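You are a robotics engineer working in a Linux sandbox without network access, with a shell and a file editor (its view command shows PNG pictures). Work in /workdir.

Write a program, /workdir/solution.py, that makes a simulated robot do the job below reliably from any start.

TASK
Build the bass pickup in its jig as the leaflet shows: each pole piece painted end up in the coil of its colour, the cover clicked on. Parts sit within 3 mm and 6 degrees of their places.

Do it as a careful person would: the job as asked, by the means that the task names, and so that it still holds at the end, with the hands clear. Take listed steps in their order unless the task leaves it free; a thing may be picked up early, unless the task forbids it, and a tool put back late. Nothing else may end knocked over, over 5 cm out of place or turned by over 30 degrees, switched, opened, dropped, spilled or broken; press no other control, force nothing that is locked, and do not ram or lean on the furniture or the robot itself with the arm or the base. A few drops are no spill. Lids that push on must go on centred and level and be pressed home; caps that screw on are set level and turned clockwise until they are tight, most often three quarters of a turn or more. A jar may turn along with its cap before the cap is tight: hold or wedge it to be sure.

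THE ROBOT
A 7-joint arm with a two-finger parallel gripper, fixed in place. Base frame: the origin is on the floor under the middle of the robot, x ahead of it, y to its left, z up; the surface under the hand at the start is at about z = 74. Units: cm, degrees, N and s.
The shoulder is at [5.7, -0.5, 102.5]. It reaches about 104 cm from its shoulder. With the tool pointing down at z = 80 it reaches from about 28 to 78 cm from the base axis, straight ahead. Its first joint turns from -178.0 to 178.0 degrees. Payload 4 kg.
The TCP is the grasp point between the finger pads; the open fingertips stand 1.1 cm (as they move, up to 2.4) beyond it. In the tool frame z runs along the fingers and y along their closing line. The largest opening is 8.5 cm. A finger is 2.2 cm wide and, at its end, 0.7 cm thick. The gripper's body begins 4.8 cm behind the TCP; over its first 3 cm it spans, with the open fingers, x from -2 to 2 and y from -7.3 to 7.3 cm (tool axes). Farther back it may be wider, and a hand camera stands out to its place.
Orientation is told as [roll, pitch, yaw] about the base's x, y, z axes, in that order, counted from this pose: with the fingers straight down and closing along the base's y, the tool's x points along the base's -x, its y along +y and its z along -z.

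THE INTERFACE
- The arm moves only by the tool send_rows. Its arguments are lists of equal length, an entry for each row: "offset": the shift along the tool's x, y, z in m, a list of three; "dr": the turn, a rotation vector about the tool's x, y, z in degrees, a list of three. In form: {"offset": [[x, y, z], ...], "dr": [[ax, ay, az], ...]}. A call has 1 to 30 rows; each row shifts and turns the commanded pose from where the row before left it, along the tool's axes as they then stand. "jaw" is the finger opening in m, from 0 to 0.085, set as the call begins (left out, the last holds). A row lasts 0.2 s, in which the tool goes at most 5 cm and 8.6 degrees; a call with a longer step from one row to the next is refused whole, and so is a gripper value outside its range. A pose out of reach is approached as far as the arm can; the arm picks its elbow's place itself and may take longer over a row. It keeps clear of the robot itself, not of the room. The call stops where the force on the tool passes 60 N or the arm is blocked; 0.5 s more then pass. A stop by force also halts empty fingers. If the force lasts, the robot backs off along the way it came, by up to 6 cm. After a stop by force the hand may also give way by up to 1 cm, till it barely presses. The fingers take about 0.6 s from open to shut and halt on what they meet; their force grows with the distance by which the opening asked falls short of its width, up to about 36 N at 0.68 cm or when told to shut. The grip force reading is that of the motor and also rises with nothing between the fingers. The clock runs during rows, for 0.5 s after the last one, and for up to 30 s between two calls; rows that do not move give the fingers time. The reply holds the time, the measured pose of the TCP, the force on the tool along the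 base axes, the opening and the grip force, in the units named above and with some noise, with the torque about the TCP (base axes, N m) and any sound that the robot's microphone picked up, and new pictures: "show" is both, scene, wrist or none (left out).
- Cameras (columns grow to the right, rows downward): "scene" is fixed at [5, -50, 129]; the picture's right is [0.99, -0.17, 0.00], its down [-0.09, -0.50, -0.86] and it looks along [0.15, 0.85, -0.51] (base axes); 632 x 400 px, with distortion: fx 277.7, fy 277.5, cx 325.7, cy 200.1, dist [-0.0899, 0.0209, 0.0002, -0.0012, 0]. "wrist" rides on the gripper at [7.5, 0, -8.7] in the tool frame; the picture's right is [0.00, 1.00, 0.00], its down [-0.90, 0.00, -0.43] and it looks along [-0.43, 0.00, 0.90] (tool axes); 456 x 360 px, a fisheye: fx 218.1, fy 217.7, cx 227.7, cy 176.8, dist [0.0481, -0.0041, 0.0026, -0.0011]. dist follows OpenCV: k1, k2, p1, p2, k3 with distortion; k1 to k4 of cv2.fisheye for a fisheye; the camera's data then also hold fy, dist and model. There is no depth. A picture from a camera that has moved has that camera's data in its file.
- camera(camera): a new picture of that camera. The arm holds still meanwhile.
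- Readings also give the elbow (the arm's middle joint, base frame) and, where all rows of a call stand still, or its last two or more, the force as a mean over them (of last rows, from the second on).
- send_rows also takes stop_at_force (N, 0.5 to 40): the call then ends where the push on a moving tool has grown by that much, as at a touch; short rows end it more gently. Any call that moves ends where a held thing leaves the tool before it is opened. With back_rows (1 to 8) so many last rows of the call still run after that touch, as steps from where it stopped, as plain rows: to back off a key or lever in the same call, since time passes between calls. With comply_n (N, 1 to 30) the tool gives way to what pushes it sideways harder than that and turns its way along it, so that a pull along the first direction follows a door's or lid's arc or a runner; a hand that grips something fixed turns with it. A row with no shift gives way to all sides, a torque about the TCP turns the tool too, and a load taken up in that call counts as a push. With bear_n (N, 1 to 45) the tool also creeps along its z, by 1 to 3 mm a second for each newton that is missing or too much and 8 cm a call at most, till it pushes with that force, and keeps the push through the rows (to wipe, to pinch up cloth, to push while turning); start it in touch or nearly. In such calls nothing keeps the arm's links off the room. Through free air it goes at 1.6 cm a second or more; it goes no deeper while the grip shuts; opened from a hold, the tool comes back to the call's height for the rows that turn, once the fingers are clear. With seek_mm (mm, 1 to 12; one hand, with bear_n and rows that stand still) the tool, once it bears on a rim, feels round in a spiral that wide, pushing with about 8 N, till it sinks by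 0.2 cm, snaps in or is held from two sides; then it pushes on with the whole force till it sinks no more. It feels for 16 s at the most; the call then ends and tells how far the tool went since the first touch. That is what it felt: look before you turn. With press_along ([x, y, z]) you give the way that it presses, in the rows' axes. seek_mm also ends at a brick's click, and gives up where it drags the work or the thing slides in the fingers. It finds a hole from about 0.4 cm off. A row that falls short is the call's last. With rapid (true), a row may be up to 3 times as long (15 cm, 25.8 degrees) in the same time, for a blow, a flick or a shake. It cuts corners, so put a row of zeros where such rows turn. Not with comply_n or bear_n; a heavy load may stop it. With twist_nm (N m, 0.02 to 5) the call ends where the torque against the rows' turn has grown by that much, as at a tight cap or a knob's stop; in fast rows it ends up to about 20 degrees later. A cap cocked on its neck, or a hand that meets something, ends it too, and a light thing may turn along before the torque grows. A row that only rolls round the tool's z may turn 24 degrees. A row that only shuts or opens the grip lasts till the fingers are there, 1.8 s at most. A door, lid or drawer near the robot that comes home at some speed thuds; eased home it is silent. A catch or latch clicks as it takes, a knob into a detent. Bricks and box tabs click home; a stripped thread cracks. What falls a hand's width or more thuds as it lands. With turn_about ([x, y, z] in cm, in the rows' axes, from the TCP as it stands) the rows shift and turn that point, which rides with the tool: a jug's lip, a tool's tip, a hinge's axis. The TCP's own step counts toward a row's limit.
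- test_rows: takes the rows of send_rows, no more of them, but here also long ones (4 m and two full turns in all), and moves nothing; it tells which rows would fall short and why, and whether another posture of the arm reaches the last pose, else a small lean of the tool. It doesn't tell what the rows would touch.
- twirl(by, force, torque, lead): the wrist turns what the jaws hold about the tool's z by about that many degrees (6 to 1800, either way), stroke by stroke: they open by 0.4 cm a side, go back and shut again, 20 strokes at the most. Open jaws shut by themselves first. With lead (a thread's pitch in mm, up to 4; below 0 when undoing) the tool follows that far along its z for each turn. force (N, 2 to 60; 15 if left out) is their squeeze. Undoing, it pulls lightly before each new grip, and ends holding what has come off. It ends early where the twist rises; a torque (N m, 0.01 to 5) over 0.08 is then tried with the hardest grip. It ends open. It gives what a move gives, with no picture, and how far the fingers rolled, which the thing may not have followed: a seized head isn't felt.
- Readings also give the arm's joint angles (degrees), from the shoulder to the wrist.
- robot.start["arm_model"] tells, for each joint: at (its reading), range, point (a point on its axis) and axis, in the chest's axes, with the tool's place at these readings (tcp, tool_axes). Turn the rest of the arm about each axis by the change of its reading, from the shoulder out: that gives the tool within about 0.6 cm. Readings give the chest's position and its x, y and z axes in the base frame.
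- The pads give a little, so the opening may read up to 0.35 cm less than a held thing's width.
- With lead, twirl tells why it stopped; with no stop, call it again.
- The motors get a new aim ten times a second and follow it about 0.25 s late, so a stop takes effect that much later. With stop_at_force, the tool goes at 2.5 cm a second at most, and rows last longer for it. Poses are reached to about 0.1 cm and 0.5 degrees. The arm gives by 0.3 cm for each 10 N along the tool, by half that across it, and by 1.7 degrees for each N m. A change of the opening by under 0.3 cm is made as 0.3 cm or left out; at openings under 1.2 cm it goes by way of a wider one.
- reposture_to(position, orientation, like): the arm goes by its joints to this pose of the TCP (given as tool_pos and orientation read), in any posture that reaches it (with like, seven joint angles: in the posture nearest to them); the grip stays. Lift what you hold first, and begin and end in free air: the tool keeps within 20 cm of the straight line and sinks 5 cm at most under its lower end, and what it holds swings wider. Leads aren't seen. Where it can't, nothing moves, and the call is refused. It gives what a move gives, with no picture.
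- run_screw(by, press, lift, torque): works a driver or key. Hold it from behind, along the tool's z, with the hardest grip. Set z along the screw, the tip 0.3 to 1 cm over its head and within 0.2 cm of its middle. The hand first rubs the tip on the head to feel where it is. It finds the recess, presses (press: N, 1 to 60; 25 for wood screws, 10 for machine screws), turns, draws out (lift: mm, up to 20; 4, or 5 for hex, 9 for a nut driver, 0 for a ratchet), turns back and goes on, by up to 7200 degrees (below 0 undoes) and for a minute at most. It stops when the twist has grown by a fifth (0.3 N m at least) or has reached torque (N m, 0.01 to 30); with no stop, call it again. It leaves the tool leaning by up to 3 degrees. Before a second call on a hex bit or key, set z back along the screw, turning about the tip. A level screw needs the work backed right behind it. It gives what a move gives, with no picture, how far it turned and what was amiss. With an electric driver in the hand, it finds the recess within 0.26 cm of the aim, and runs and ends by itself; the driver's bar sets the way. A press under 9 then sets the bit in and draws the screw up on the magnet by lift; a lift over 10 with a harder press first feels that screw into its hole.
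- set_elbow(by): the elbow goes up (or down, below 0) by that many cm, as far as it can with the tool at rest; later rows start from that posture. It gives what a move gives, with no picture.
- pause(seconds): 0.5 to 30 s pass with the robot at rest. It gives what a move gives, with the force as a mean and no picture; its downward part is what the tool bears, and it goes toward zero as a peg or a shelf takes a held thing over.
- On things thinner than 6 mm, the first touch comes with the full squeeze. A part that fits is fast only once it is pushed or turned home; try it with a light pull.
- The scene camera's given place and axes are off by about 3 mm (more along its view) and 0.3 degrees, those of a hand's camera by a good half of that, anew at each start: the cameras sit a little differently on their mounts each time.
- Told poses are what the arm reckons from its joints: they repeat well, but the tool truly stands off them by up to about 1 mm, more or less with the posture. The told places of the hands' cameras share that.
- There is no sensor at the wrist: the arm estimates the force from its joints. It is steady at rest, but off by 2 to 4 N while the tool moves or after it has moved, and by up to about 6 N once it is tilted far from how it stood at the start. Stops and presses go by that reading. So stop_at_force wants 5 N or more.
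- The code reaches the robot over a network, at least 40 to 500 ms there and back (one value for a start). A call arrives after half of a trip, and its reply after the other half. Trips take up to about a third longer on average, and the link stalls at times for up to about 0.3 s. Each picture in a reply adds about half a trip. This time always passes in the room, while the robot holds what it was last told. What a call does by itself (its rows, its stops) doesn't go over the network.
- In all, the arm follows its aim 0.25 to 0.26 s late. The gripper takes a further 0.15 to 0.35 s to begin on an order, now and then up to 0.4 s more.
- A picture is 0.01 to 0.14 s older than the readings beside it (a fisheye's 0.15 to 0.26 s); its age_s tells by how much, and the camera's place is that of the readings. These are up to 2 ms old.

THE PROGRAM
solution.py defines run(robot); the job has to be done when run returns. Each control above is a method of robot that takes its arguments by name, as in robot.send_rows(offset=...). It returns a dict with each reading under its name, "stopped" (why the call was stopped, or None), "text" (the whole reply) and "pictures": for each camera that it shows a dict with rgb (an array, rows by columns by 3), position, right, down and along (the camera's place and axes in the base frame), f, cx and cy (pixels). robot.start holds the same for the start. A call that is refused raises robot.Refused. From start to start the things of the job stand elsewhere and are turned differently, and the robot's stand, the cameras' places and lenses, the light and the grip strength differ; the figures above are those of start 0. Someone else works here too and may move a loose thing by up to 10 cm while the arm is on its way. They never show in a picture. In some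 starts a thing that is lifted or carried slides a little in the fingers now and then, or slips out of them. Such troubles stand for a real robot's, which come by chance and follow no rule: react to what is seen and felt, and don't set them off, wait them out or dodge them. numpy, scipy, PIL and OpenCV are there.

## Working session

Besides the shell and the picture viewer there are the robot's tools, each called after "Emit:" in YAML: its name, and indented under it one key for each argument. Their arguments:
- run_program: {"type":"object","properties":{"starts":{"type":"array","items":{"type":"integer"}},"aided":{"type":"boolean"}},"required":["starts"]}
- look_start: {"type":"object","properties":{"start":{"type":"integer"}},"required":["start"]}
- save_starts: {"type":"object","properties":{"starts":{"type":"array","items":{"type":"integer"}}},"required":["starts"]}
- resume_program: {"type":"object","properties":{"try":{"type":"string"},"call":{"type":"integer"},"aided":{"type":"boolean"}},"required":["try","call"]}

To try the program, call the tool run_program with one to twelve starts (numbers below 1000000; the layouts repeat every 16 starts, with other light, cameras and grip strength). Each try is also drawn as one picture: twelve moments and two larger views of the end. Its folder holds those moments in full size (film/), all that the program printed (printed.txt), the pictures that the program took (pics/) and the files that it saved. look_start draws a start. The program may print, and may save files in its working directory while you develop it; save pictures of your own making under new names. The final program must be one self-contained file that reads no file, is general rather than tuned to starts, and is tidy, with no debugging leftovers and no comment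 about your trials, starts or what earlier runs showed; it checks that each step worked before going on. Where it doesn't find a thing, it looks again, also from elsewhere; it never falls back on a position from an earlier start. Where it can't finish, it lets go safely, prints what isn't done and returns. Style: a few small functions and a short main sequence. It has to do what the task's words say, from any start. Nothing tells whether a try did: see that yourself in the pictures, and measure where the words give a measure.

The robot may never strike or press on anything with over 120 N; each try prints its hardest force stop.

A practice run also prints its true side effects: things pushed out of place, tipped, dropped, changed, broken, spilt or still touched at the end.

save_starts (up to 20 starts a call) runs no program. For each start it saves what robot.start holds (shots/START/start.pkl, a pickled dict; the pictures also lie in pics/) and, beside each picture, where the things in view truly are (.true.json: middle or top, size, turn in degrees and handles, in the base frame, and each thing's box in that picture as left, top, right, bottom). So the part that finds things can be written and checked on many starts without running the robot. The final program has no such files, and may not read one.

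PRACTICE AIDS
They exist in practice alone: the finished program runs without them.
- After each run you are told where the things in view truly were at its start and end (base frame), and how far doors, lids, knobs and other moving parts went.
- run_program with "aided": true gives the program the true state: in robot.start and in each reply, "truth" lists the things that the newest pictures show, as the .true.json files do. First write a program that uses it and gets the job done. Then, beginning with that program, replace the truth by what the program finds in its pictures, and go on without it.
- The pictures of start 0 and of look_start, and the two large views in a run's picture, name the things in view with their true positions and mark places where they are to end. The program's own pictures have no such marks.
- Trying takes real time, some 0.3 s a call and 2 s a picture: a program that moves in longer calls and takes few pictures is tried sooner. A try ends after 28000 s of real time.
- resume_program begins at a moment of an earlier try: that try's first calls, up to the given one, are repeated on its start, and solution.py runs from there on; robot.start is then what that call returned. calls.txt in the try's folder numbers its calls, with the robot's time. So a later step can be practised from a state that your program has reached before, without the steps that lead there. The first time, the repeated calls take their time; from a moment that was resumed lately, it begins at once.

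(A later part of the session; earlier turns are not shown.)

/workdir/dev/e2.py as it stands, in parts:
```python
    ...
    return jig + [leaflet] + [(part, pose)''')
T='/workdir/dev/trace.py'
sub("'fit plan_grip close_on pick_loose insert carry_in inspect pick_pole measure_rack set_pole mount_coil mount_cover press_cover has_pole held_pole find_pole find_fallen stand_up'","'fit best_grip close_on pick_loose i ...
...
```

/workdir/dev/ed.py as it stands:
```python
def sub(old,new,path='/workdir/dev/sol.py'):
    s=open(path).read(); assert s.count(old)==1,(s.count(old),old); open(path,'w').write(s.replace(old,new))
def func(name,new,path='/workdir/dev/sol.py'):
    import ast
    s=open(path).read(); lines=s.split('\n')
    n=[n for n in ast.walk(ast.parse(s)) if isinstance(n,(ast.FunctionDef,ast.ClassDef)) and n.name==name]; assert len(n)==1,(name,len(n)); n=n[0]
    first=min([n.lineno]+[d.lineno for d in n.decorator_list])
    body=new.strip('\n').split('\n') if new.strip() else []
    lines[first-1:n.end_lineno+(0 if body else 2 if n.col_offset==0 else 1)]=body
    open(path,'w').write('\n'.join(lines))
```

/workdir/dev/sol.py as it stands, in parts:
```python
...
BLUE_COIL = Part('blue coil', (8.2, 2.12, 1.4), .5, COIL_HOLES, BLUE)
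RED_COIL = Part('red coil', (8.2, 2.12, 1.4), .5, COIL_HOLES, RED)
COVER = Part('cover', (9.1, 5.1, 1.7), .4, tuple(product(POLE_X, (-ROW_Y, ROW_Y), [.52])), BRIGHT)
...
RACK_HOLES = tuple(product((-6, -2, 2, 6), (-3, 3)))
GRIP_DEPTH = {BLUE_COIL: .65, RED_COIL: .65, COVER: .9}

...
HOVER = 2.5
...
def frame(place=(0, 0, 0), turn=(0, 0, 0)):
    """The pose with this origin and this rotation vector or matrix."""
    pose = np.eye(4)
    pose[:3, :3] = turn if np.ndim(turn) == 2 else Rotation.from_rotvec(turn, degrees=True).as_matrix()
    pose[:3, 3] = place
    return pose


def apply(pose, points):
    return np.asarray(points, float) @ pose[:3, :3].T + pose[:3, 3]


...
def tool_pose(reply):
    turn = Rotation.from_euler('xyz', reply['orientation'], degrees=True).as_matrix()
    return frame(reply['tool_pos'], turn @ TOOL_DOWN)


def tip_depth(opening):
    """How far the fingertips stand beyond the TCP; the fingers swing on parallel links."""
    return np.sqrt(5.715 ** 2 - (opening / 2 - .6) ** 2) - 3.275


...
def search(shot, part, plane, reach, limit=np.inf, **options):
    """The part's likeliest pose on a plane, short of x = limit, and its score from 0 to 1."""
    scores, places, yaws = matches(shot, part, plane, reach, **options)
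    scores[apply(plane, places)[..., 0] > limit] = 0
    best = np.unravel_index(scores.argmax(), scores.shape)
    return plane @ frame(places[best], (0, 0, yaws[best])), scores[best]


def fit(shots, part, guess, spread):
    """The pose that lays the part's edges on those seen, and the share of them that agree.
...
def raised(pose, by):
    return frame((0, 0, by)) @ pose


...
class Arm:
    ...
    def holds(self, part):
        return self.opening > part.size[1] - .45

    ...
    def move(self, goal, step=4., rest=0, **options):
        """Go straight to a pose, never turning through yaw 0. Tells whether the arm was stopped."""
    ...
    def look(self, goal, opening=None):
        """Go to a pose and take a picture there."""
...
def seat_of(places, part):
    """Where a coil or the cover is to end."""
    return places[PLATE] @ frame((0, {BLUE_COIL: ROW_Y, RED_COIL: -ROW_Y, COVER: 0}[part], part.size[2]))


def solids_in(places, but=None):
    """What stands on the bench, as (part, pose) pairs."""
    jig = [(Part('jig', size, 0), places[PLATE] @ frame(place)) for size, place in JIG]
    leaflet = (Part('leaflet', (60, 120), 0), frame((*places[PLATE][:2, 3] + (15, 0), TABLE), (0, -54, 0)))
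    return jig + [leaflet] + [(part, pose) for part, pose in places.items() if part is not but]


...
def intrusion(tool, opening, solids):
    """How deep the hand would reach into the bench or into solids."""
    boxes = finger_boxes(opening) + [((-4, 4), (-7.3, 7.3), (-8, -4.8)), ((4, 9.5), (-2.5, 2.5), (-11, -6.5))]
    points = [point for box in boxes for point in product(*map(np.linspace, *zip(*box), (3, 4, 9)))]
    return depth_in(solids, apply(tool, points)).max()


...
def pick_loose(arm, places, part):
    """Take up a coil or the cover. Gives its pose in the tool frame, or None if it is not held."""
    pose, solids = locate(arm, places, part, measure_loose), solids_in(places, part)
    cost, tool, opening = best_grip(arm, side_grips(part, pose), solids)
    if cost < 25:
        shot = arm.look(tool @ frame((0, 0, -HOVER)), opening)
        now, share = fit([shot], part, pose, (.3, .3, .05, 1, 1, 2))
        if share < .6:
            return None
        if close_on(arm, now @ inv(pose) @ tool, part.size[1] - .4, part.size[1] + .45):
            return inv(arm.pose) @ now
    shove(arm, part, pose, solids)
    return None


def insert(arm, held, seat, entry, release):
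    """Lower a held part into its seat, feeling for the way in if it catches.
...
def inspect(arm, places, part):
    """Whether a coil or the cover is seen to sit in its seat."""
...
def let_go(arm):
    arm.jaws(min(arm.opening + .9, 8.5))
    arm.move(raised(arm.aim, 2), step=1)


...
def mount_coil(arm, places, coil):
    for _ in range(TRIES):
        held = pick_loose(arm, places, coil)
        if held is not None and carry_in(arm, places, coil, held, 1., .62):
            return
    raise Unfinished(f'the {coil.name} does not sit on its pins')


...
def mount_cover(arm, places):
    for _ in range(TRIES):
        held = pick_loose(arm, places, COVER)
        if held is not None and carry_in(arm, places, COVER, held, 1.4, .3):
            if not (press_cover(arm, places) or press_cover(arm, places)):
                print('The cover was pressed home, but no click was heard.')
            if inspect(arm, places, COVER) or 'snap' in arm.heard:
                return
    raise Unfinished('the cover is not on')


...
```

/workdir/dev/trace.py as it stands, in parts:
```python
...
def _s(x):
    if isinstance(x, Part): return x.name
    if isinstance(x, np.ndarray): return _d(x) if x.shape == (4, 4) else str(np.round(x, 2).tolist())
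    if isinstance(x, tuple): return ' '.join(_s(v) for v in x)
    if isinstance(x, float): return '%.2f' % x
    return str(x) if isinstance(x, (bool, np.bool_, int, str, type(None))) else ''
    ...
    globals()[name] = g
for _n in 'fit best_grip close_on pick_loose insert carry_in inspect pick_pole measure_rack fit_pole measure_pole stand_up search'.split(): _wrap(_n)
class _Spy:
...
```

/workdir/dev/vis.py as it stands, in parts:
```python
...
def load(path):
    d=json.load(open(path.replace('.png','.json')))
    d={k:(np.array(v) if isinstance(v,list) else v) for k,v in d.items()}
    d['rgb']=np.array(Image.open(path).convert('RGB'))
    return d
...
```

```bash
cd /workdir/dev; for s in 69 73 76; do echo == $s; grep -B4 -A1 "insert  -> False" ../runs/020_start$s/trace.txt | grep -v search | cut -c1-330; done; echo; python3 brief.py 68 30 62 | cut -c1-330;  python3 brief.py 65 180 200 | cut -c1-330
```

```text
== 69
    fit red coil -> (69.80 3.19 80.26 yaw 90.2 tilt 1.1) 0.84
54 insert<carry_in<mount_coil  [69.85, 3.15, 81.21] [0.7, 0.2, 90.1] F [-0.2, 1.9, 0.1] w 2.08 t 122.4
55 insert<carry_in<mount_coil  [69.83, 3.12, 80.73] [0.7, 0.2, 90.1] F [0.1, 1.3, 1.6] w 2.08 t 125.9 stopped in row 13: the force on the tool changed by as much as was asked; the commanded pose now lies on the r
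56 insert<carry_in<mount_coil  [70.1, 2.1, 80.76] [1.0, 0.1, 90.2] F [1.2, 1.9, 2.8] w 2.08 t 140.7 the tool went since the first touch: [0.25, -1.0, 0.01]
    insert  -> False
57 look<carry_in<mount_coil  [70.04, 2.08, 83.12] [1.2, 0.2, 90.1] F [0.8, 0.5, -0.6] w 2.08 t 141.7
--
    fit red coil -> (69.82 3.01 80.26 yaw 90.1 tilt 2.0) 0.83
60 insert<carry_in<mount_coil  [69.79, 3.1, 81.15] [-0.7, 0.0, 90.1] F [1.0, 0.9, 0.3] w 2.08 t 144.9
61 insert<carry_in<mount_coil  [69.83, 3.09, 80.7] [-0.7, 0.0, 90.1] F [1.2, 1.5, 1.3] w 2.08 t 148.2 stopped in row 13: the force on the tool changed by as much as was asked; the commanded pose now lies on the r
62 insert<carry_in<mount_coil  [69.79, 2.95, 80.69] [-1.0, -0.6, 91.2] F [-0.2, 1.5, 0.0] w 2.08 t 155.7 the tool went since the first touch: [-0.05, -0.12, 0.01] stopped in row 3: it sank and bears again, or is held from two sides; the commanded pose is now the measured o
    insert  -> False
63 look<carry_in<mount_coil P [69.88, 3.11, 82.07] [-0.8, -0.1, 90.2] F [1.0, 0.3, -0.6] w 2.08 t 156.9
--
    fit red coil -> (69.95 3.08 80.47 yaw 90.2 tilt 5.0) 0.83
64 insert<carry_in<mount_coil  [69.93, 3.16, 81.2] [4.4, -0.3, 90.1] F [1.0, 0.5, -1.0] w 2.08 t 158.0
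65 insert<carry_in<mount_coil  [69.99, 3.17, 80.92] [4.3, -0.2, 90.2] F [1.3, 0.7, 0.4] w 2.08 t 160.9 stopped in row 11: the force on the tool changed by as much as was asked; the commanded pose now lies on the r
66 insert<carry_in<mount_coil  [70.2, 3.16, 80.83] [4.5, 0.0, 89.6] F [-0.9, 0.5, 0.1] w 2.08 t 169.6 the tool went since the first touch: [0.21, -0.01, -0.08] stopped in row 3: it sank and bears again, or is held from two sides; the commanded pose is now the measured o
    insert  -> False
67 jaws<let_go<carry_in  [70.21, 3.17, 80.83] [4.5, 0.0, 89.6] F [-0.5, 0.6, -0.2] w 3.04 t 171.4
== 73
    fit cover -> (60.98 -2.00 81.21 yaw 90.9 tilt 0.3) 0.85
196 insert<carry_in<mount_cover  [61.04, -2.09, 81.66] [-0.2, 0.3, 90.2] F [0.8, 1.0, 0.3] w 5.07 t 457.4
197 insert<carry_in<mount_cover  [61.1, -2.08, 80.43] [-0.4, 0.2, 90.2] F [0.2, 1.7, 3.3] w 5.07 t 463.4
    insert  -> False
198 look<carry_in<mount_cover P [61.06, -2.09, 82.45] [-0.1, 0.3, 90.2] F [0.6, 1.4, 0.0] w 5.07 t 465.0
== 76
    fit cover -> (71.11 -7.07 81.28 yaw 90.0 tilt 0.7) 0.85
186 insert<carry_in<mount_cover  [70.97, -6.42, 81.74] [-7.3, 15.1, 89.1] F [-0.5, -2.4, 0.9] w 5.17 t 372.4
187 insert<carry_in<mount_cover  [70.98, -6.4, 81.37] [-7.3, 15.1, 89.1] F [0.3, -0.9, 1.2] w 5.17 t 375.5 stopped in row 12: the force on the tool changed by as much as was asked; the commanded pose now lies on the r
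188 insert<carry_in<mount_cover  [70.8, -6.66, 80.6] [-7.7, 15.6, 89.1] F [-0.6, -2.1, 1.3] w 5.17 t 382.7 the tool went since the first touch: [-0.19, -0.26, -0.75] stopped in row 3: it sank and bears again, or is held from two sides; the commanded pose is now the measured o
    insert  -> False
189 look<carry_in<mount_cover P [70.93, -6.35, 82.59] [-7.2, 15.0, 89.2] F [-1.4, -0.5, -0.7] w 5.17 t 383.9

32 look<view<inspect 67.09 -1.43 83.81 w 8.52   | inspect blue coil -> True
35 look<view<measure_loose 50.41 -32.17 83.37 w 8.52   | best_grip  -> (58.70 -29.85 78.01 yaw -55.4 tilt 0.5) 3.32
39 jaws<close_on<pick_loose 58.6 -29.92 78.03 w 2.07   | close_on  -> True ; pick_loose red coil -> (-0.02 -0.03 1.77 yaw -179.9 tilt 0.3)
42 look<carry_in<mount_coil 58.69 -29.69 83.37 w 0.0 row 1: the held thing left the  |  [red coil [58.7, -30.0, 78.1] 125 t0]
44 jaws<let_go<carry_in 58.68 -29.71 83.37 w 0.99   | 
48 look<view<measure_loose 50.12 -31.98 83.33 w 8.49   | best_grip  -> (58.51 -29.96 78.14 yaw -58.2 tilt 1.0) 3.32
52 jaws<close_on<pick_loose 58.52 -29.89 78.1 w 2.07   | close_on  -> True ; pick_loose red coil -> (0.08 0.06 1.78 yaw -179.9 tilt 0.3)
58 insert<carry_in<mount_co 64.86 -6.8 80.73 w 2.07   | insert  -> True [red coil [64.9, -6.9, 78.1] 90 t1]
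59 jaws<let_go<carry_in 64.84 -6.8 80.68 w 2.91   |  [red coil [64.8, -6.9, 77.6] 90 t0]
62 look<view<inspect 64.81 -1.4 83.82 w 8.52   | inspect red coil -> True
180 look<view<measure_loose 66.44 -21.22 83.62 w 8.5   | best_grip  -> (73.46 -17.76 77.83 yaw -30.0 tilt 0.4) 6.30
184 jaws<close_on<pick_loose 73.45 -17.72 77.76 w 5.08   | close_on  -> True ; pick_loose cover -> (0.00 -0.00 1.21 yaw 180.0 tilt 0.1)
185 carry_in<mount_cover 73.43 -17.7 80.26 w 4.03 row 3: the held thing left the  | 
186 jaws<let_go<carry_in 73.43 -17.71 80.27 w 4.93   | 
191 look<view<measure_loose 66.42 -21.06 83.55 w 8.5   | best_grip  -> (73.52 -17.63 77.81 yaw -31.6 tilt 0.5) 6.30
195 jaws<close_on<pick_loose 73.48 -17.59 77.7 w 5.08   | close_on  -> True ; pick_loose cover -> (0.06 -0.00 1.16 yaw -179.8 tilt 0.2)
```

```bash
cd /workdir/dev; python3 - <<'E'
import pickle,numpy as np
from sol import *
for s,a,b in ((69,44,76),(73,194,204),(76,184,194)):
    L=pickle.load(open(f'/workdir/runs/020_start{s}/log.pkl','rb'))
    name='red pickup coil' if s==69 else 'pickup cover'
    for i in range(a,b):
        r=L[i]; t=[(x['centre'],x['yaw'],x['tilt']) for x in r.get('truth',[]) if x['name']==name]
        print(s,i,r['tag'][:16],r['tool_pos'],r['orientation'],'F',r['ft_force'][2],'tipz %.2f'%apply(tool_pose(r),(0,0,tip_depth(r['width'])))[2],t)
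E
grep -A1 "look<carry_in.* P" ../runs/020_start69/trace.txt | head -0; grep "pick_loose .*->\|fit red coil -> (69\|fit blue coil -> (72" ../runs/020_start69/trace.txt | head -20
```

```text
69 44 look<view<measur [54.5, -16.08, 83.19] [0.0, 0.1, 179.9] F -1.2 tipz 82.06 [([63.6, -16.5, 75.5], -94.0, 0)]
69 45 look<pick_loose< [54.53, -16.06, 83.25] [0.0, 0.0, 180.0] F -1.5 tipz 82.12 [([63.6, -16.5, 75.5], -94.0, 0)]
69 46 look<pick_loose< [63.51, -16.39, 83.23] [0.5, 0.2, 86.0] F 0.3 tipz 82.10 [([63.6, -16.5, 75.5], -94.0, 0)]
69 47 look<pick_loose< [63.51, -16.37, 80.4] [0.3, 0.2, 86.0] F -0.2 tipz 78.06 [([63.6, -16.5, 75.5], -94.0, 0)]
69 48 close_on<pick_lo [63.56, -16.33, 77.82] [-0.3, -0.2, 86.0] F -0.5 tipz 75.48 [([63.6, -16.5, 75.5], -94.0, 0)]
69 49 jaws<close_on<pi [63.51, -16.4, 77.81] [-0.3, -0.2, 86.0] F 0.1 tipz 75.39 [([63.5, -16.5, 75.5], -94.0, 0)]
69 50 carry_in<mount_c [63.54, -16.39, 80.31] [-0.3, -0.1, 86.1] F -0.4 tipz 77.89 [([63.5, -16.5, 78.0], -94.0, 0)]
69 51 look<carry_in<mo [63.53, -16.41, 83.19] [-0.3, -0.2, 86.0] F -0.6 tipz 80.77 [([63.5, -16.5, 80.9], -94.0, 0)]
69 52 look<carry_in<mo [69.82, 3.19, 83.24] [-0.2, -0.1, 90.1] F 0.4 tipz 80.82 [([69.8, 3.1, 80.9], -90.0, 0)]
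69 53 look<carry_in<mo [69.78, 3.15, 81.93] [-0.2, -0.3, 90.1] F 0.1 tipz 79.51 [([69.8, 3.1, 79.6], -90.0, 0)]
69 54 insert<carry_in< [69.85, 3.15, 81.21] [0.7, 0.2, 90.1] F 0.1 tipz 78.79 [([69.8, 3.0, 78.9], -90.0, 1)]
69 55 insert<carry_in< [69.83, 3.12, 80.73] [0.7, 0.2, 90.1] F 1.6 tipz 78.31 [([69.8, 3.0, 78.4], -90.0, 1)]
69 56 insert<carry_in< [70.1, 2.1, 80.76] [1.0, 0.1, 90.2] F 2.8 tipz 78.34 [([70.0, 2.0, 78.4], -90.0, 2)]
69 57 look<carry_in<mo [70.04, 2.08, 83.12] [1.2, 0.2, 90.1] F -0.6 tipz 80.70 [([70.0, 2.0, 80.8], -90.0, 2)]
69 58 look<carry_in<mo [69.82, 3.01, 83.15] [1.2, 0.2, 90.1] F 0.5 tipz 80.73 [([69.8, 2.9, 80.8], -90.0, 2)]
69 59 look<carry_in<mo [69.85, 3.02, 81.88] [1.3, 0.1, 90.1] F 0.2 tipz 79.46 [([69.8, 2.9, 79.6], -90.0, 2)]
69 60 insert<carry_in< [69.79, 3.1, 81.15] [-0.7, 0.0, 90.1] F 0.3 tipz 78.73 [([69.8, 3.0, 78.8], -90.0, 0)]
69 61 insert<carry_in< [69.83, 3.09, 80.7] [-0.7, 0.0, 90.1] F 1.3 tipz 78.28 [([69.9, 3.0, 78.4], -90.0, 0)]
69 62 insert<carry_in< [69.79, 2.95, 80.69] [-1.0, -0.6, 91.2] F 0.0 tipz 78.27 [([69.8, 2.9, 78.4], -89.0, 1)]
69 63 look<carry_in<mo [69.88, 3.11, 82.07] [-0.8, -0.1, 90.2] F -0.6 tipz 79.65 [([69.9, 3.0, 79.8], -90.0, 0)]
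69 64 insert<carry_in< [69.93, 3.16, 81.2] [4.4, -0.3, 90.1] F -1.0 tipz 78.78 [([69.7, 3.1, 78.9], -90.0, 5)]
69 65 insert<carry_in< [69.99, 3.17, 80.92] [4.3, -0.2, 90.2] F 0.4 tipz 78.50 [([69.8, 3.1, 78.6], -90.0, 5)]
69 66 insert<carry_in< [70.2, 3.16, 80.83] [4.5, 0.0, 89.6] F 0.1 tipz 78.41 [([70.0, 3.1, 78.5], -90.0, 5)]
69 67 jaws<let_go<carr [70.21, 3.17, 80.83] [4.5, 0.0, 89.6] F -0.2 tipz 78.47 [([69.9, 3.0, 77.6], -90.0, 0)]
69 68 let_go<carry_in< [70.24, 3.18, 82.81] [4.4, 0.0, 89.6] F -1.2 tipz 80.45 [([69.9, 3.0, 77.6], -90.0, 0)]
69 69 look<view<inspec [70.26, 3.17, 83.25] [4.4, 0.0, 89.6] F -0.8 tipz 80.89 [([69.9, 3.0, 77.6], -90.0, 0)]
69 70 look<view<inspec [69.89, 8.6, 83.74] [0.0, 0.0, 90.0] F 0.1 tipz 82.61 [([69.9, 3.0, 77.6], -90.0, 0)]
69 71 look<watch [70.08, 3.13, 87.98] [0.1, 20.4, -180.0] F 0.6 tipz 86.92 [([69.9, 3.0, 77.6], -90.0, 0)]
69 72 look<watch [69.93, 14.17, 87.97] [0.0, 20.2, -180.0] F -0.2 tipz 86.91 [([69.9, 3.0, 77.6], -90.0, 0)]
69 73 look<watch [69.99, 25.13, 87.99] [-0.1, 20.1, 179.9] F 0.2 tipz 86.93 [([69.9, 3.0, 77.6], -90.0, 0)]
69 74 look<watch [57.02, 25.08, 87.99] [-0.1, 20.1, 179.9] F -0.1 tipz 86.93 [([69.9, 3.0, 77.6], -90.0, 0)]
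69 75 look<watch [57.04, 14.16, 87.98] [0.2, 19.9, -179.9] F -1.3 tipz 86.92 [([69.9, 3.0, 77.6], -90.0, 0)]
73 194 look<carry_in<mo [61.04, -2.05, 83.27] [0.4, 0.2, 90.7] F -1.2 tipz 81.17 [([61.0, -2.0, 81.2], -89.0, 0)]
73 195 look<carry_in<mo [61.0, -2.05, 82.45] [0.4, 0.2, 90.7] F -2.2 tipz 80.35 [([61.0, -2.0, 80.4], -89.0, 0)]
73 196 insert<carry_in< [61.04, -2.09, 81.66] [-0.2, 0.3, 90.2] F 0.3 tipz 79.56 [([61.0, -2.0, 79.6], -90.0, 0)]
73 197 insert<carry_in< [61.1, -2.08, 80.43] [-0.4, 0.2, 90.2] F 3.3 tipz 78.33 [([61.1, -2.0, 78.4], -90.0, 1)]
73 198 look<carry_in<mo [61.06, -2.09, 82.45] [-0.1, 0.3, 90.2] F 0.0 tipz 80.35 [([61.0, -2.0, 80.4], -90.0, 0)]
73 199 insert<carry_in< [61.06, -2.08, 81.62] [-0.2, 0.2, 90.2] F -0.1 tipz 79.52 [([61.1, -2.0, 79.6], -90.0, 0)]
73 200 insert<carry_in< [61.1, -2.05, 80.4] [-0.1, 0.3, 90.2] F -1.2 tipz 78.30 [([61.1, -2.0, 78.3], -90.0, 0)]
73 201 insert<carry_in< [61.18, -2.04, 79.95] [0.8, 0.2, 90.8] F 7.9 tipz 77.85 [([61.2, -2.0, 77.9], -89.0, 1)]
73 202 insert<carry_in< [61.18, -2.05, 79.97] [0.9, 0.1, 90.8] F 4.3 tipz 77.87 [([61.1, -2.0, 77.9], -89.0, 1)]
73 203 jaws<let_go<carr [61.23, -2.05, 79.99] [0.9, 0.0, 90.8] F 0.1 tipz 78.09 [([61.1, -2.0, 77.9], -89.0, 0)]
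76 184 look<carry_in<mo [70.97, -6.51, 83.31] [-7.0, 14.5, 89.2] F 1.8 tipz 81.31 [([71.1, -7.1, 81.1], 90.0, 0)]
76 185 look<carry_in<mo [70.97, -6.5, 82.52] [-7.0, 14.5, 89.2] F -1.7 tipz 80.52 [([71.1, -7.1, 80.3], 90.0, 0)]
76 186 insert<carry_in< [70.97, -6.42, 81.74] [-7.3, 15.1, 89.1] F 0.9 tipz 79.74 [([71.1, -7.0, 79.5], 90.0, 0)]
76 187 insert<carry_in< [70.98, -6.4, 81.37] [-7.3, 15.1, 89.1] F 1.2 tipz 79.37 [([71.1, -7.0, 79.2], 90.0, 0)]
76 188 insert<carry_in< [70.8, -6.66, 80.6] [-7.7, 15.6, 89.1] F 1.3 tipz 78.61 [([71.0, -7.3, 78.4], 90.0, 1)]
76 189 look<carry_in<mo [70.93, -6.35, 82.59] [-7.2, 15.0, 89.2] F -0.7 tipz 80.59 [([71.1, -7.0, 80.4], 90.0, 0)]
76 190 insert<carry_in< [70.86, -6.34, 81.67] [-7.6, 15.6, 89.6] F -1.3 tipz 79.68 [([71.1, -7.0, 79.5], 90.0, 1)]
76 191 insert<carry_in< [70.86, -6.34, 81.37] [-7.6, 15.6, 89.6] F 1.5 tipz 79.38 [([71.1, -7.0, 79.2], 90.0, 1)]
76 192 insert<carry_in< [70.79, -6.5, 80.09] [-6.9, 15.4, 89.9] F -1.3 tipz 78.10 [([71.0, -7.1, 77.9], 91.0, 0)]
76 193 insert<carry_in< [70.79, -6.48, 80.16] [-6.9, 15.3, 89.9] F -1.8 tipz 78.16 [([71.0, -7.1, 77.9], 91.0, 0)]
    pick_loose blue coil -> None
    pick_loose blue coil -> (-2.00 -0.05 1.83 yaw 180.0 tilt 0.2)
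    fit blue coil -> (72.08 3.22 80.28 yaw 89.7 tilt 3.1) 0.93
    fit blue coil -> (72.06 3.07 78.22 yaw -89.6 tilt 0.9) 0.99
    pick_loose red coil -> (0.01 -0.05 1.65 yaw -179.9 tilt 0.2)
    fit red coil -> (69.80 3.19 80.26 yaw 90.2 tilt 1.1) 0.84
    fit red coil -> (69.82 3.01 80.26 yaw 90.1 tilt 2.0) 0.83
    fit red coil -> (69.95 3.08 80.47 yaw 90.2 tilt 5.0) 0.83
    fit red coil -> (69.91 3.07 78.19 yaw -90.2 tilt 1.9) 0.98
    fit blue coil -> (72.24 3.10 78.24 yaw -90.0 tilt 0.0) 1.00
    fit blue coil -> (72.19 3.07 78.24 yaw -90.5 tilt 0.0) 0.92
    fit blue coil -> (72.15 3.04 78.24 yaw -90.0 tilt 0.0) 0.82
    fit blue coil -> (72.10 3.05 78.24 yaw -90.2 tilt 0.0) 0.74
    fit blue coil -> (72.14 3.04 78.24 yaw -90.2 tilt 0.0) 0.63
    fit red coil -> (69.88 3.10 78.24 yaw -90.4 tilt 0.0) 0.99
    fit red coil -> (69.89 3.07 78.24 yaw -90.6 tilt 0.0) 0.91
    fit red coil -> (69.93 3.15 78.24 yaw -90.1 tilt 0.0) 0.80
    fit red coil -> (69.94 3.16 78.24 yaw -90.2 tilt 0.0) 0.69
    fit red coil -> (69.84 3.17 78.24 yaw -90.6 tilt 0.0) 0.59
    pick_loose cover -> (0.03 -0.07 1.23 yaw 179.9 tilt 6.0)
```

```bash
cd /workdir/dev; python3 - <<'E'
from ed import *
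func('carry_in','''
def carry_in(arm, places, part, held, entry):
    """Bring a held coil or cover to its seat and let go. Tells whether it is then seen to sit there."""
    seat, solids = seat_of(places, part), solids_in(places, part)
    seat = seat @ frame(turn=(0, 0, 0 if (seat @ inv(held))[1, 0] < 0 else 180))
    arm.move(arm.aim @ frame((0, 0, -HOVER)), step=1)
    for _ in range(3):
        shot = arm.look(raised(seat, entry + 1.2) @ inv(held)) if arm.holds(part) else None
        if not arm.holds(part):
            break
        pose, share = fit([shot], part, search(shot, part, shot.tool @ held, 1.5, yaws=[0])[0], (.4, .2, .4, 6, 6, 2))
        if share > .5:
            held = inv(shot.tool) @ pose
        heights = (h for h in np.arange(.35, entry, .05) if intrusion(raised(seat, h) @ inv(held), arm.opening, solids) < 0)
        if insert(arm, held, seat, entry, next(heights, entry)):
            break
    places[part], kept = arm.pose @ held, arm.holds(part)
    let_go(arm)
    return kept and inspect(arm, places, part)
''')
sub("carry_in(arm, places, coil, held, 1., .62)","carry_in(arm, places, coil, held, 1.)")
sub("carry_in(arm, places, COVER, held, 1.4, .3)","carry_in(arm, places, COVER, held, 1.4)")
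sub("GRIP_DEPTH = {BLUE_COIL: .65, RED_COIL: .65, COVER: .9}","GRIP_DEPTH = {BLUE_COIL: .6, RED_COIL: .55, COVER: .9}")
sub("if cost < 25:","if cost < 20:")
sub("for _n in 'fit best_grip","for _n in 'fit shove best_grip","/workdir/dev/trace.py")
sub("    if isinstance(x, float): return","    if isinstance(x, (float, np.floating)): return","/workdir/dev/trace.py")
E
cd ..; ./mk ""
```

```text
(no output)
```

Emit:
run_program:
  starts: [66,82,75,77,78,79,86,92]
  aided: true

```text
start 66: the program ran to its end; ended at 554 s after 266 calls; force stops 0; side effects: none; picture: runs/021_start66/film.png
truly, at the start (base frame, cm): red pickup coil middle [54.9, -8.6, 75.1], turned -140.0 degrees; red tipped pole piece middle [63.0, 30.0, 75.8], turned -90.0 degrees; blue pickup coil middle [73.0, -16.9, 75.5], turned 139.0 degrees; blue tipped pole piece middle [63.0, 26.0, 75.8], turned -90.0 degrees; pickup cover middle [66.0, -9.3, 75.5], turned 179.0 degrees; pickup base plate middle [66.0, 3.0, 77.2], turned -90.0 degrees; coil board middle [66.0, -17.0, 74.4], turned -90.0 degrees; pickup jig middle [66.0, 3.0, 75.6], turned -90.0 degrees
truly, at the end (base frame, cm): red pickup coil middle [64.8, 3.0, 77.6], turned 90.0 degrees; red tipped pole piece middle [64.8, 5.8, 77.9], turned -90.0 degrees; red tipped pole piece middle [64.8, 3.9, 77.9], turned -90.0 degrees; red tipped pole piece middle [64.8, 2.0, 77.9], turned -91.0 degrees; red tipped pole piece middle [64.8, 0.1, 77.9], turned -91.0 degrees; blue pickup coil middle [67.1, 2.9, 77.6], turned 90.0 degrees; blue tipped pole piece middle [67.1, 5.8, 77.9], turned -79.0 degrees; blue tipped pole piece middle [67.1, 3.9, 77.9], turned -90.0 degrees; blue tipped pole piece middle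 [67.1, 2.0, 77.9], turned -90.0 degrees; blue tipped pole piece middle [67.1, 0.0, 77.9], turned -91.0 degrees; pickup cover middle [66.0, 2.9, 77.8], turned 90.0 degrees; pickup base plate middle [66.0, 2.9, 77.2], turned -90.0 degrees; pickup jig middle [66.0, 3.0, 75.6], turned -90.0 degrees; pole rack middle [66.0, 24.0, 74.7], turned -90.0 degrees; pickup leaflet middle [91.1, 4.5, 87.3], turned -94.0 degrees; coil board middle [66.1, -17.0, 74.4], turned -90.0 degrees
seeks 4 sounds [(262, 'snap')] [(263, 'press_cover', 'the held thing left the tool')] cpu 33

start 82: the program ran to its end; ended at 417 s after 216 calls; force stops 0; side effects: none; picture: runs/021_start82/film.png
truly, at the start (base frame, cm): red pickup coil middle [54.9, -8.6, 75.1], turned -140.0 degrees; red tipped pole piece middle [63.0, 30.0, 75.8], turned -90.0 degrees; blue pickup coil middle [73.0, -16.9, 75.5], turned 139.0 degrees; pickup cover middle [66.0, -9.3, 75.5], turned 179.0 degrees; pickup base plate middle [66.0, 3.0, 77.2], turned -90.0 degrees; pickup jig middle [66.0, 3.0, 75.6], turned -90.0 degrees; pole rack middle [66.0, 24.0, 74.7], turned -90.0 degrees; coil board middle [66.0, -17.0, 74.4], turned -90.0 degrees
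truly, at the end (base frame, cm): red pickup coil middle [64.9, 3.0, 77.6], turned 91.0 degrees; red tipped pole piece middle [64.9, 5.9, 77.9], turned -90.0 degrees; red tipped pole piece middle [64.9, 3.9, 77.9], turned -90.0 degrees; red tipped pole piece middle [65.0, 0.0, 77.9], turned -99.0 degrees; red tipped pole piece middle [65.0, 2.0, 77.9], turned -90.0 degrees; blue pickup coil middle [67.2, 3.0, 77.6], turned 90.0 degrees; blue tipped pole piece middle [67.2, 4.0, 77.9], turned -90.0 degrees; blue tipped pole piece middle [67.2, 5.9, 77.9], turned -90.0 degrees; blue tipped pole piece middle [67.2, 2.0, 77.9], turned -90.0 degrees; blue tipped pole piece middle [67.2, 0.1, 77.9], turned -90.0 degrees; pickup cover middle [66.1, 3.0, 77.8], turned 90.0 degrees; pickup base plate middle [66.1, 3.0, 77.2], turned -90.0 degrees; pickup jig middle [66.0, 3.0, 75.6], turned -90.0 degrees; pole rack middle [66.0, 24.0, 74.7], turned -90.0 degrees; pickup leaflet middle [90.8, 4.4, 87.3], turned -95.0 degrees; coil board middle [65.9, -17.0, 74.4], turned -90.0 degrees
seeks 0 sounds [(213, 'snap')] [] cpu 19

start 75: the program ran to its end; ended at 481 s after 212 calls; force stops 0; side effects: none; picture: runs/021_start75/film.png
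truly, at the start (base frame, cm): red pickup coil middle [53.5, -26.5, 75.5], turned -94.0 degrees; blue pickup coil middle [58.3, -20.5, 75.5], turned -101.0 degrees; pickup cover middle [66.6, -22.4, 75.6], turned -123.0 degrees; pole rack middle [60.8, 14.5, 74.7], turned -93.0 degrees; t-shirt middle [59.8, 40.5, 75.1], its own corners (two of the hem, then the upper outer ends) [[75.5, 45.0, 74.9], [75.5, 35.8, 75.0], [65.3, 30.5, 75.0], [65.3, 50.6, 75.0]], the middle of its top edge [78.1, 40.5, 74.2], 29% lying open
truly, at the end (base frame, cm): red pickup coil middle [59.9, -7.0, 77.6], turned -90.0 degrees; red tipped pole piece middle [59.9, -6.0, 77.9], turned -100.0 degrees; red tipped pole piece middle [59.9, -4.1, 77.9], turned -101.0 degrees; red tipped pole piece middle [59.9, -9.9, 77.9], turned -100.0 degrees; red tipped pole piece middle [59.9, -7.9, 77.9], turned -99.0 degrees; blue pickup coil middle [62.2, -7.0, 77.6], turned -89.0 degrees; blue tipped pole piece middle [62.2, -6.0, 77.9], turned -99.0 degrees; blue tipped pole piece middle [62.2, -4.1, 77.9], turned -105.0 degrees; blue tipped pole piece middle [62.2, -9.9, 77.9], turned -99.0 degrees; blue tipped pole piece middle [62.2, -8.0, 77.9], turned -102.0 degrees; pickup cover middle [61.0, -7.0, 77.8], turned 90.0 degrees; pickup base plate middle [61.0, -7.0, 77.2], turned -90.0 degrees; pickup jig middle [61.0, -7.0, 75.6], turned -90.0 degrees; pole rack middle [60.8, 14.5, 74.7], turned -93.0 degrees; pickup leaflet middle [84.4, -15.0, 87.3], turned -89.0 degrees; coil board middle [61.0, -27.0, 74.4], turned -90.0 degrees
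seeks 5 sounds [(208, 'snap')] [(209, 'press_cover', 'the held thing left the tool')] cpu 14

start 77: the program ran to its end; ended at 401 s after 214 calls; force stops 0; side effects: none; picture: runs/021_start77/film.png
truly, at the start (base frame, cm): red pickup coil middle [54.9, -10.4, 75.4], turned -158.0 degrees; red tipped pole piece middle [63.2, 30.7, 75.8], turned -92.0 degrees; red tipped pole piece middle [62.8, 18.7, 75.8], turned -92.0 degrees; red tipped pole piece middle [69.1, 26.5, 75.8], turned -92.0 degrees; red tipped pole piece middle [68.9, 22.5, 75.8], turned -92.0 degrees; blue pickup coil middle [64.5, -17.5, 75.5], turned -86.0 degrees; blue tipped pole piece middle [63.1, 26.7, 75.8], turned -92.0 degrees; blue tipped pole piece middle [62.9, 22.7, 75.8], turned -92.0 degrees; blue tipped pole piece middle [69.2, 30.5, 75.8], turned -92.0 degrees; blue tipped pole piece middle [68.8, 18.5, 75.8], turned -92.0 degrees; pickup cover middle [73.9, -14.8, 75.6], turned -124.0 degrees; coil board middle [66.0, -17.0, 74.4], turned -90.0 degrees; pickup base plate middle [66.0, 3.0, 77.2], turned -90.0 degrees
truly, at the end (base frame, cm): red pickup coil middle [64.9, 3.0, 77.6], turned 90.0 degrees; red tipped pole piece middle [64.9, 4.0, 77.9], turned -96.0 degrees; red tipped pole piece middle [64.9, 5.9, 77.9], turned -96.0 degrees; red tipped pole piece middle [64.9, 0.1, 77.9], turned -95.0 degrees; red tipped pole piece middle [64.8, 2.0, 77.9], turned -95.0 degrees; blue pickup coil middle [67.1, 3.0, 77.6], turned -90.0 degrees; blue tipped pole piece middle [67.2, 4.0, 77.9], turned -95.0 degrees; blue tipped pole piece middle [67.1, 5.9, 77.9], turned -95.0 degrees; blue tipped pole piece middle [67.2, 0.1, 77.9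], turned -97.0 degrees; blue tipped pole piece middle [67.2, 2.1, 77.9], turned -94.0 degrees; pickup cover middle [66.0, 3.0, 77.8], turned 90.0 degrees; pickup base plate middle [66.0, 3.0, 77.2], turned -90.0 degrees; pickup jig middle [66.0, 3.0, 75.6], turned -90.0 degrees; pole rack middle [66.0, 24.6, 74.7], turned -92.0 degrees; pickup leaflet middle [90.3, 8.8, 87.3], turned -91.0 degrees; coil board middle [66.0, -17.0, 74.4], turned -90.0 degrees
seeks 3 sounds [(211, 'snap')] [] cpu 14

start 78: the program ran to its end; ended at 403 s after 204 calls; force stops 0; side effects: none; picture: runs/021_start78/film.png
truly, at the start (base frame, cm): red pickup coil middle [52.9, -26.8, 75.5], turned -91.0 degrees; red tipped pole piece middle [58.0, 20.0, 75.8], turned -90.0 degrees; red tipped pole piece middle [58.0, 8.0, 75.8], turned -90.0 degrees; red tipped pole piece middle [64.0, 16.0, 75.8], turned -90.0 degrees; red tipped pole piece middle [64.0, 12.0, 75.8], turned -90.0 degrees; blue pickup coil middle [59.2, -21.2, 75.5], turned 98.0 degrees; blue tipped pole piece middle [58.0, 16.0, 75.8], turned -90.0 degrees; blue tipped pole piece middle [58.0, 12.0, 75.8], turned -90.0 degrees; blue tipped pole piece middle [64.0, 20.0, 75.8], turned -90.0 degrees; blue tipped pole piece middle [64.0, 8.0, 75.8], turned -90.0 degrees; pickup cover middle [66.8, -29.0, 75.6], turned 1.0 degrees; coil board middle [60.4, -26.9, 74.4], turned -87.0 degrees
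truly, at the end (base frame, cm): red pickup coil middle [59.9, -7.0, 77.6], turned -90.0 degrees; red tipped pole piece middle [59.9, -4.0, 77.9], turned -90.0 degrees; red tipped pole piece middle [59.9, -6.0, 77.9], turned -89.0 degrees; red tipped pole piece middle [60.0, -7.9, 77.9], turned -90.0 degrees; red tipped pole piece middle [59.9, -9.8, 77.9], turned -90.0 degrees; blue pickup coil middle [62.2, -7.0, 77.6], turned 90.0 degrees; blue tipped pole piece middle [62.2, -4.1, 77.9], turned -90.0 degrees; blue tipped pole piece middle [62.2, -6.0, 77.9], turned -90.0 degrees; blue tipped pole piece middle [62.2, -8.0, 77.9], turned -90.0 degrees; blue tipped pole piece middle [62.2, -9.9, 77.9], turned -90.0 degrees; pickup cover middle [61.0, -7.0, 77.8], turned -90.0 degrees; pickup base plate middle [61.0, -7.0, 77.2], turned -90.0 degrees; pickup jig middle [61.0, -7.0, 75.6], turned -90.0 degrees; pole rack middle [60.9, 14.0, 74.7], turned -90.0 degrees; pickup leaflet middle [84.8, -16.8, 87.3], turned -87.0 degrees; coil board middle [60.4, -26.9, 74.4], turned -87.0 degrees
seeks 0 sounds [(201, 'snap')] [] cpu 13

start 79: the program ran to its end; ended at 432 s after 218 calls; force stops 0; side effects: none; picture: runs/021_start79/film.png
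truly, at the start (base frame, cm): red pickup coil middle [52.2, -15.6, 75.5], turned 82.0 degrees; blue pickup coil middle [59.5, -12.5, 75.5], turned -86.0 degrees; pickup cover middle [69.6, -12.9, 75.6], turned 98.0 degrees; pole rack middle [61.0, 29.0, 74.7], turned -90.0 degrees
truly, at the end (base frame, cm): red pickup coil middle [59.9, 8.0, 77.6], turned 89.0 degrees; red tipped pole piece middle [59.9, 10.9, 77.9], turned -90.0 degrees; red tipped pole piece middle [59.9, 9.0, 77.9], turned -90.0 degrees; red tipped pole piece middle [59.9, 7.1, 77.9], turned -90.0 degrees; red tipped pole piece middle [59.9, 5.1, 77.9], turned -90.0 degrees; blue pickup coil middle [62.2, 7.9, 77.6], turned -90.0 degrees; blue tipped pole piece middle [62.2, 10.9, 77.9], turned -73.0 degrees; blue tipped pole piece middle [62.1, 8.9, 77.9], turned -90.0 degrees; blue tipped pole piece middle [62.1, 7.0, 77.9], turned -90.0 degrees; blue tipped pole piece middle [62.2, 5.1, 77.9], turned -90.0 degrees; pickup cover middle [61.0, 8.0, 77.8], turned 90.0 degrees; pickup base plate middle [61.0, 8.0, 77.2], turned -90.0 degrees; pickup jig middle [61.0, 8.0, 75.6], turned -90.0 degrees; pole rack middle [61.0, 29.0, 74.7], turned -90.0 degrees; pickup leaflet middle [85.5, 5.1, 87.3], turned -93.0 degrees; coil board middle [61.0, -12.0, 74.4], turned -90.0 degrees
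seeks 1 sounds [(215, 'snap')] [(21, 'look', 'the held thing left the tool')] cpu 16

start 86: the program ran to its end; ended at 541 s after 222 calls; force stops 0; side effects: none; picture: runs/021_start86/film.png
truly, at the start (base frame, cm): red pickup coil middle [63.5, -31.5, 75.5], turned -94.0 degrees; blue pickup coil middle [69.5, -32.5, 75.5], turned -86.0 degrees; blue tipped pole piece middle [68.0, 11.0, 75.8], turned -90.0 degrees; pickup cover middle [77.4, -35.1, 75.6], turned 60.0 degrees; coil board middle [71.0, -32.0, 74.4], turned -90.0 degrees; pickup base plate middle [71.0, -12.0, 77.2], turned -90.0 degrees; pickup jig middle [71.0, -12.0, 75.6], turned -90.0 degrees
truly, at the end (base frame, cm): red pickup coil middle [69.9, -12.0, 77.6], turned -91.0 degrees; red tipped pole piece middle [69.9, -9.1, 77.9], turned -90.0 degrees; red tipped pole piece middle [69.9, -11.1, 77.9], turned -91.0 degrees; red tipped pole piece middle [69.8, -14.9, 77.9], turned -91.0 degrees; red tipped pole piece middle [69.9, -13.0, 77.9], turned -91.0 degrees; blue pickup coil middle [72.1, -12.0, 77.6], turned -89.0 degrees; blue tipped pole piece middle [72.1, -9.1, 77.9], turned -90.0 degrees; blue tipped pole piece middle [72.2, -11.0, 77.9], turned -89.0 degrees; blue tipped pole piece middle [72.1, -13.0, 77.9], turned -90.0 degrees; blue tipped pole piece middle [72.2, -14.9, 77.9], turned -90.0 degrees; pickup cover middle [71.0, -12.0, 77.8], turned -90.0 degrees; pickup base plate middle [71.0, -12.0, 77.2], turned -90.0 degrees; pickup jig middle [71.0, -12.0, 75.6], turned -90.0 degrees; pole rack middle [70.9, 9.0, 74.7], turned -90.0 degrees; pickup leaflet middle [93.5, -10.2, 87.3], turned -90.0 degrees; coil board middle [71.0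, -32.0, 74.4], turned -90.0 degrees
seeks 3 sounds [(218, 'snap')] [(219, 'press_cover', 'the held thing left the tool')] cpu 17

start 92: the program ran to its end; ended at 485 s after 225 calls; force stops 0; side effects: none; picture: runs/021_start92/film.png
truly, at the start (base frame, cm): red pickup coil middle [63.5, -26.5, 75.5], turned -94.0 degrees; red tipped pole piece middle [68.0, 20.0, 75.8], turned -90.0 degrees; red tipped pole piece middle [68.0, 8.0, 75.8], turned -90.0 degrees; red tipped pole piece middle [74.0, 16.0, 75.8], turned -90.0 degrees; red tipped pole piece middle [74.0, 12.0, 75.8], turned -90.0 degrees; blue pickup coil middle [69.5, -27.5, 75.5], turned -86.0 degrees; blue tipped pole piece middle [68.0, 16.0, 75.8], turned -90.0 degrees; blue tipped pole piece middle [68.0, 12.0, 75.8], turned -90.0 degrees; blue tipped pole piece middle [74.0, 20.0, 75.8], turned -90.0 degrees; blue tipped pole piece middle [74.0, 8.0, 75.8], turned -90.0 degrees; pickup cover middle [79.8, -25.2, 75.6], turned 95.0 degrees; pickup base plate middle [71.0, -7.0, 77.2], turned -90.0 degrees; pickup jig middle [71.0, -7.0, 75.6], turned -90.0 degrees; coil board middle [71.0, -27.0, 74.4], turned -90.0 degrees; pole rack middle [71.0, 14.0, 74.7], turned -90.0 degrees
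truly, at the end (base frame, cm): red pickup coil middle [69.9, -7.0, 77.6], turned -90.0 degrees; red tipped pole piece middle [69.8, -6.1, 77.9], turned -89.0 degrees; red tipped pole piece middle [69.9, -4.1, 77.9], turned -90.0 degrees; red tipped pole piece middle [69.8, -9.9, 77.9], turned -91.0 degrees; red tipped pole piece middle [69.8, -8.0, 77.9], turned -89.0 degrees; blue pickup coil middle [72.1, -7.1, 77.6], turned -90.0 degrees; blue tipped pole piece middle [72.1, -6.1, 77.9], turned -91.0 degrees; blue tipped pole piece middle [72.1, -4.2, 77.9], turned -90.0 degrees; blue tipped pole piece middle [72.1, -10.0, 77.9], turned -90.0 degrees; blue tipped pole piece middle [72.1, -8.1, 77.9], turned -90.0 degrees; pickup cover middle [71.0, -7.1, 77.8], turned 90.0 degrees; pickup base plate middle [71.0, -7.1, 77.2], turned -90.0 degrees; pickup jig middle [71.0, -7.0, 75.6], turned -90.0 degrees; pole rack middle [70.9, 14.0, 74.7], turned -90.0 degrees; pickup leaflet middle [96.0, -9.5, 87.3], turned -90.0 degrees; coil board middle [71.0, -27.0, 74.4], turned -90.0 degrees
seeks 1 sounds [(222, 'snap')] [(213, 'press_cover', 'the held thing left the tool'), (214, 'press_cover', 'the held thing left the tool')] cpu 19
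```

```bash
cd /workdir/dev; python3 judge.py 021
```

```text
021_start66 OK 11 t=553 calls 267 slips [] snap [(262, 16.0)] seeks 4 miss 0 ins- 3 oor 0 []
021_start75 OK 11 t=481 calls 213 slips [] snap [(208, 14.9)] seeks 5 miss 0 ins- 0 oor 0 []
021_start77 OK 11 t=401 calls 215 slips [] snap [(211, 18.3)] seeks 3 miss 0 ins- 0 oor 0 []
021_start78 OK 11 t=403 calls 205 slips [] snap [(201, 17.5)] seeks 0 miss 0 ins- 0 oor 0 []
021_start79 OK 11 t=431 calls 219 slips [(21, 'mount_coi', 2.12)] snap [(215, 15.8)] seeks 1 miss 0 ins- 0 oor 0 []
021_start82 OK 11 t=416 calls 217 slips [] snap [(213, 18.8)] seeks 0 miss 0 ins- 0 oor 0 []
021_start86 OK 11 t=540 calls 223 slips [] snap [(218, 19.0)] seeks 3 miss 0 ins- 0 oor 0 []
021_start92 OK 11 t=484 calls 226 slips [] snap [(222, 14.6)] seeks 1 miss 0 ins- 0 oor 0 []
```

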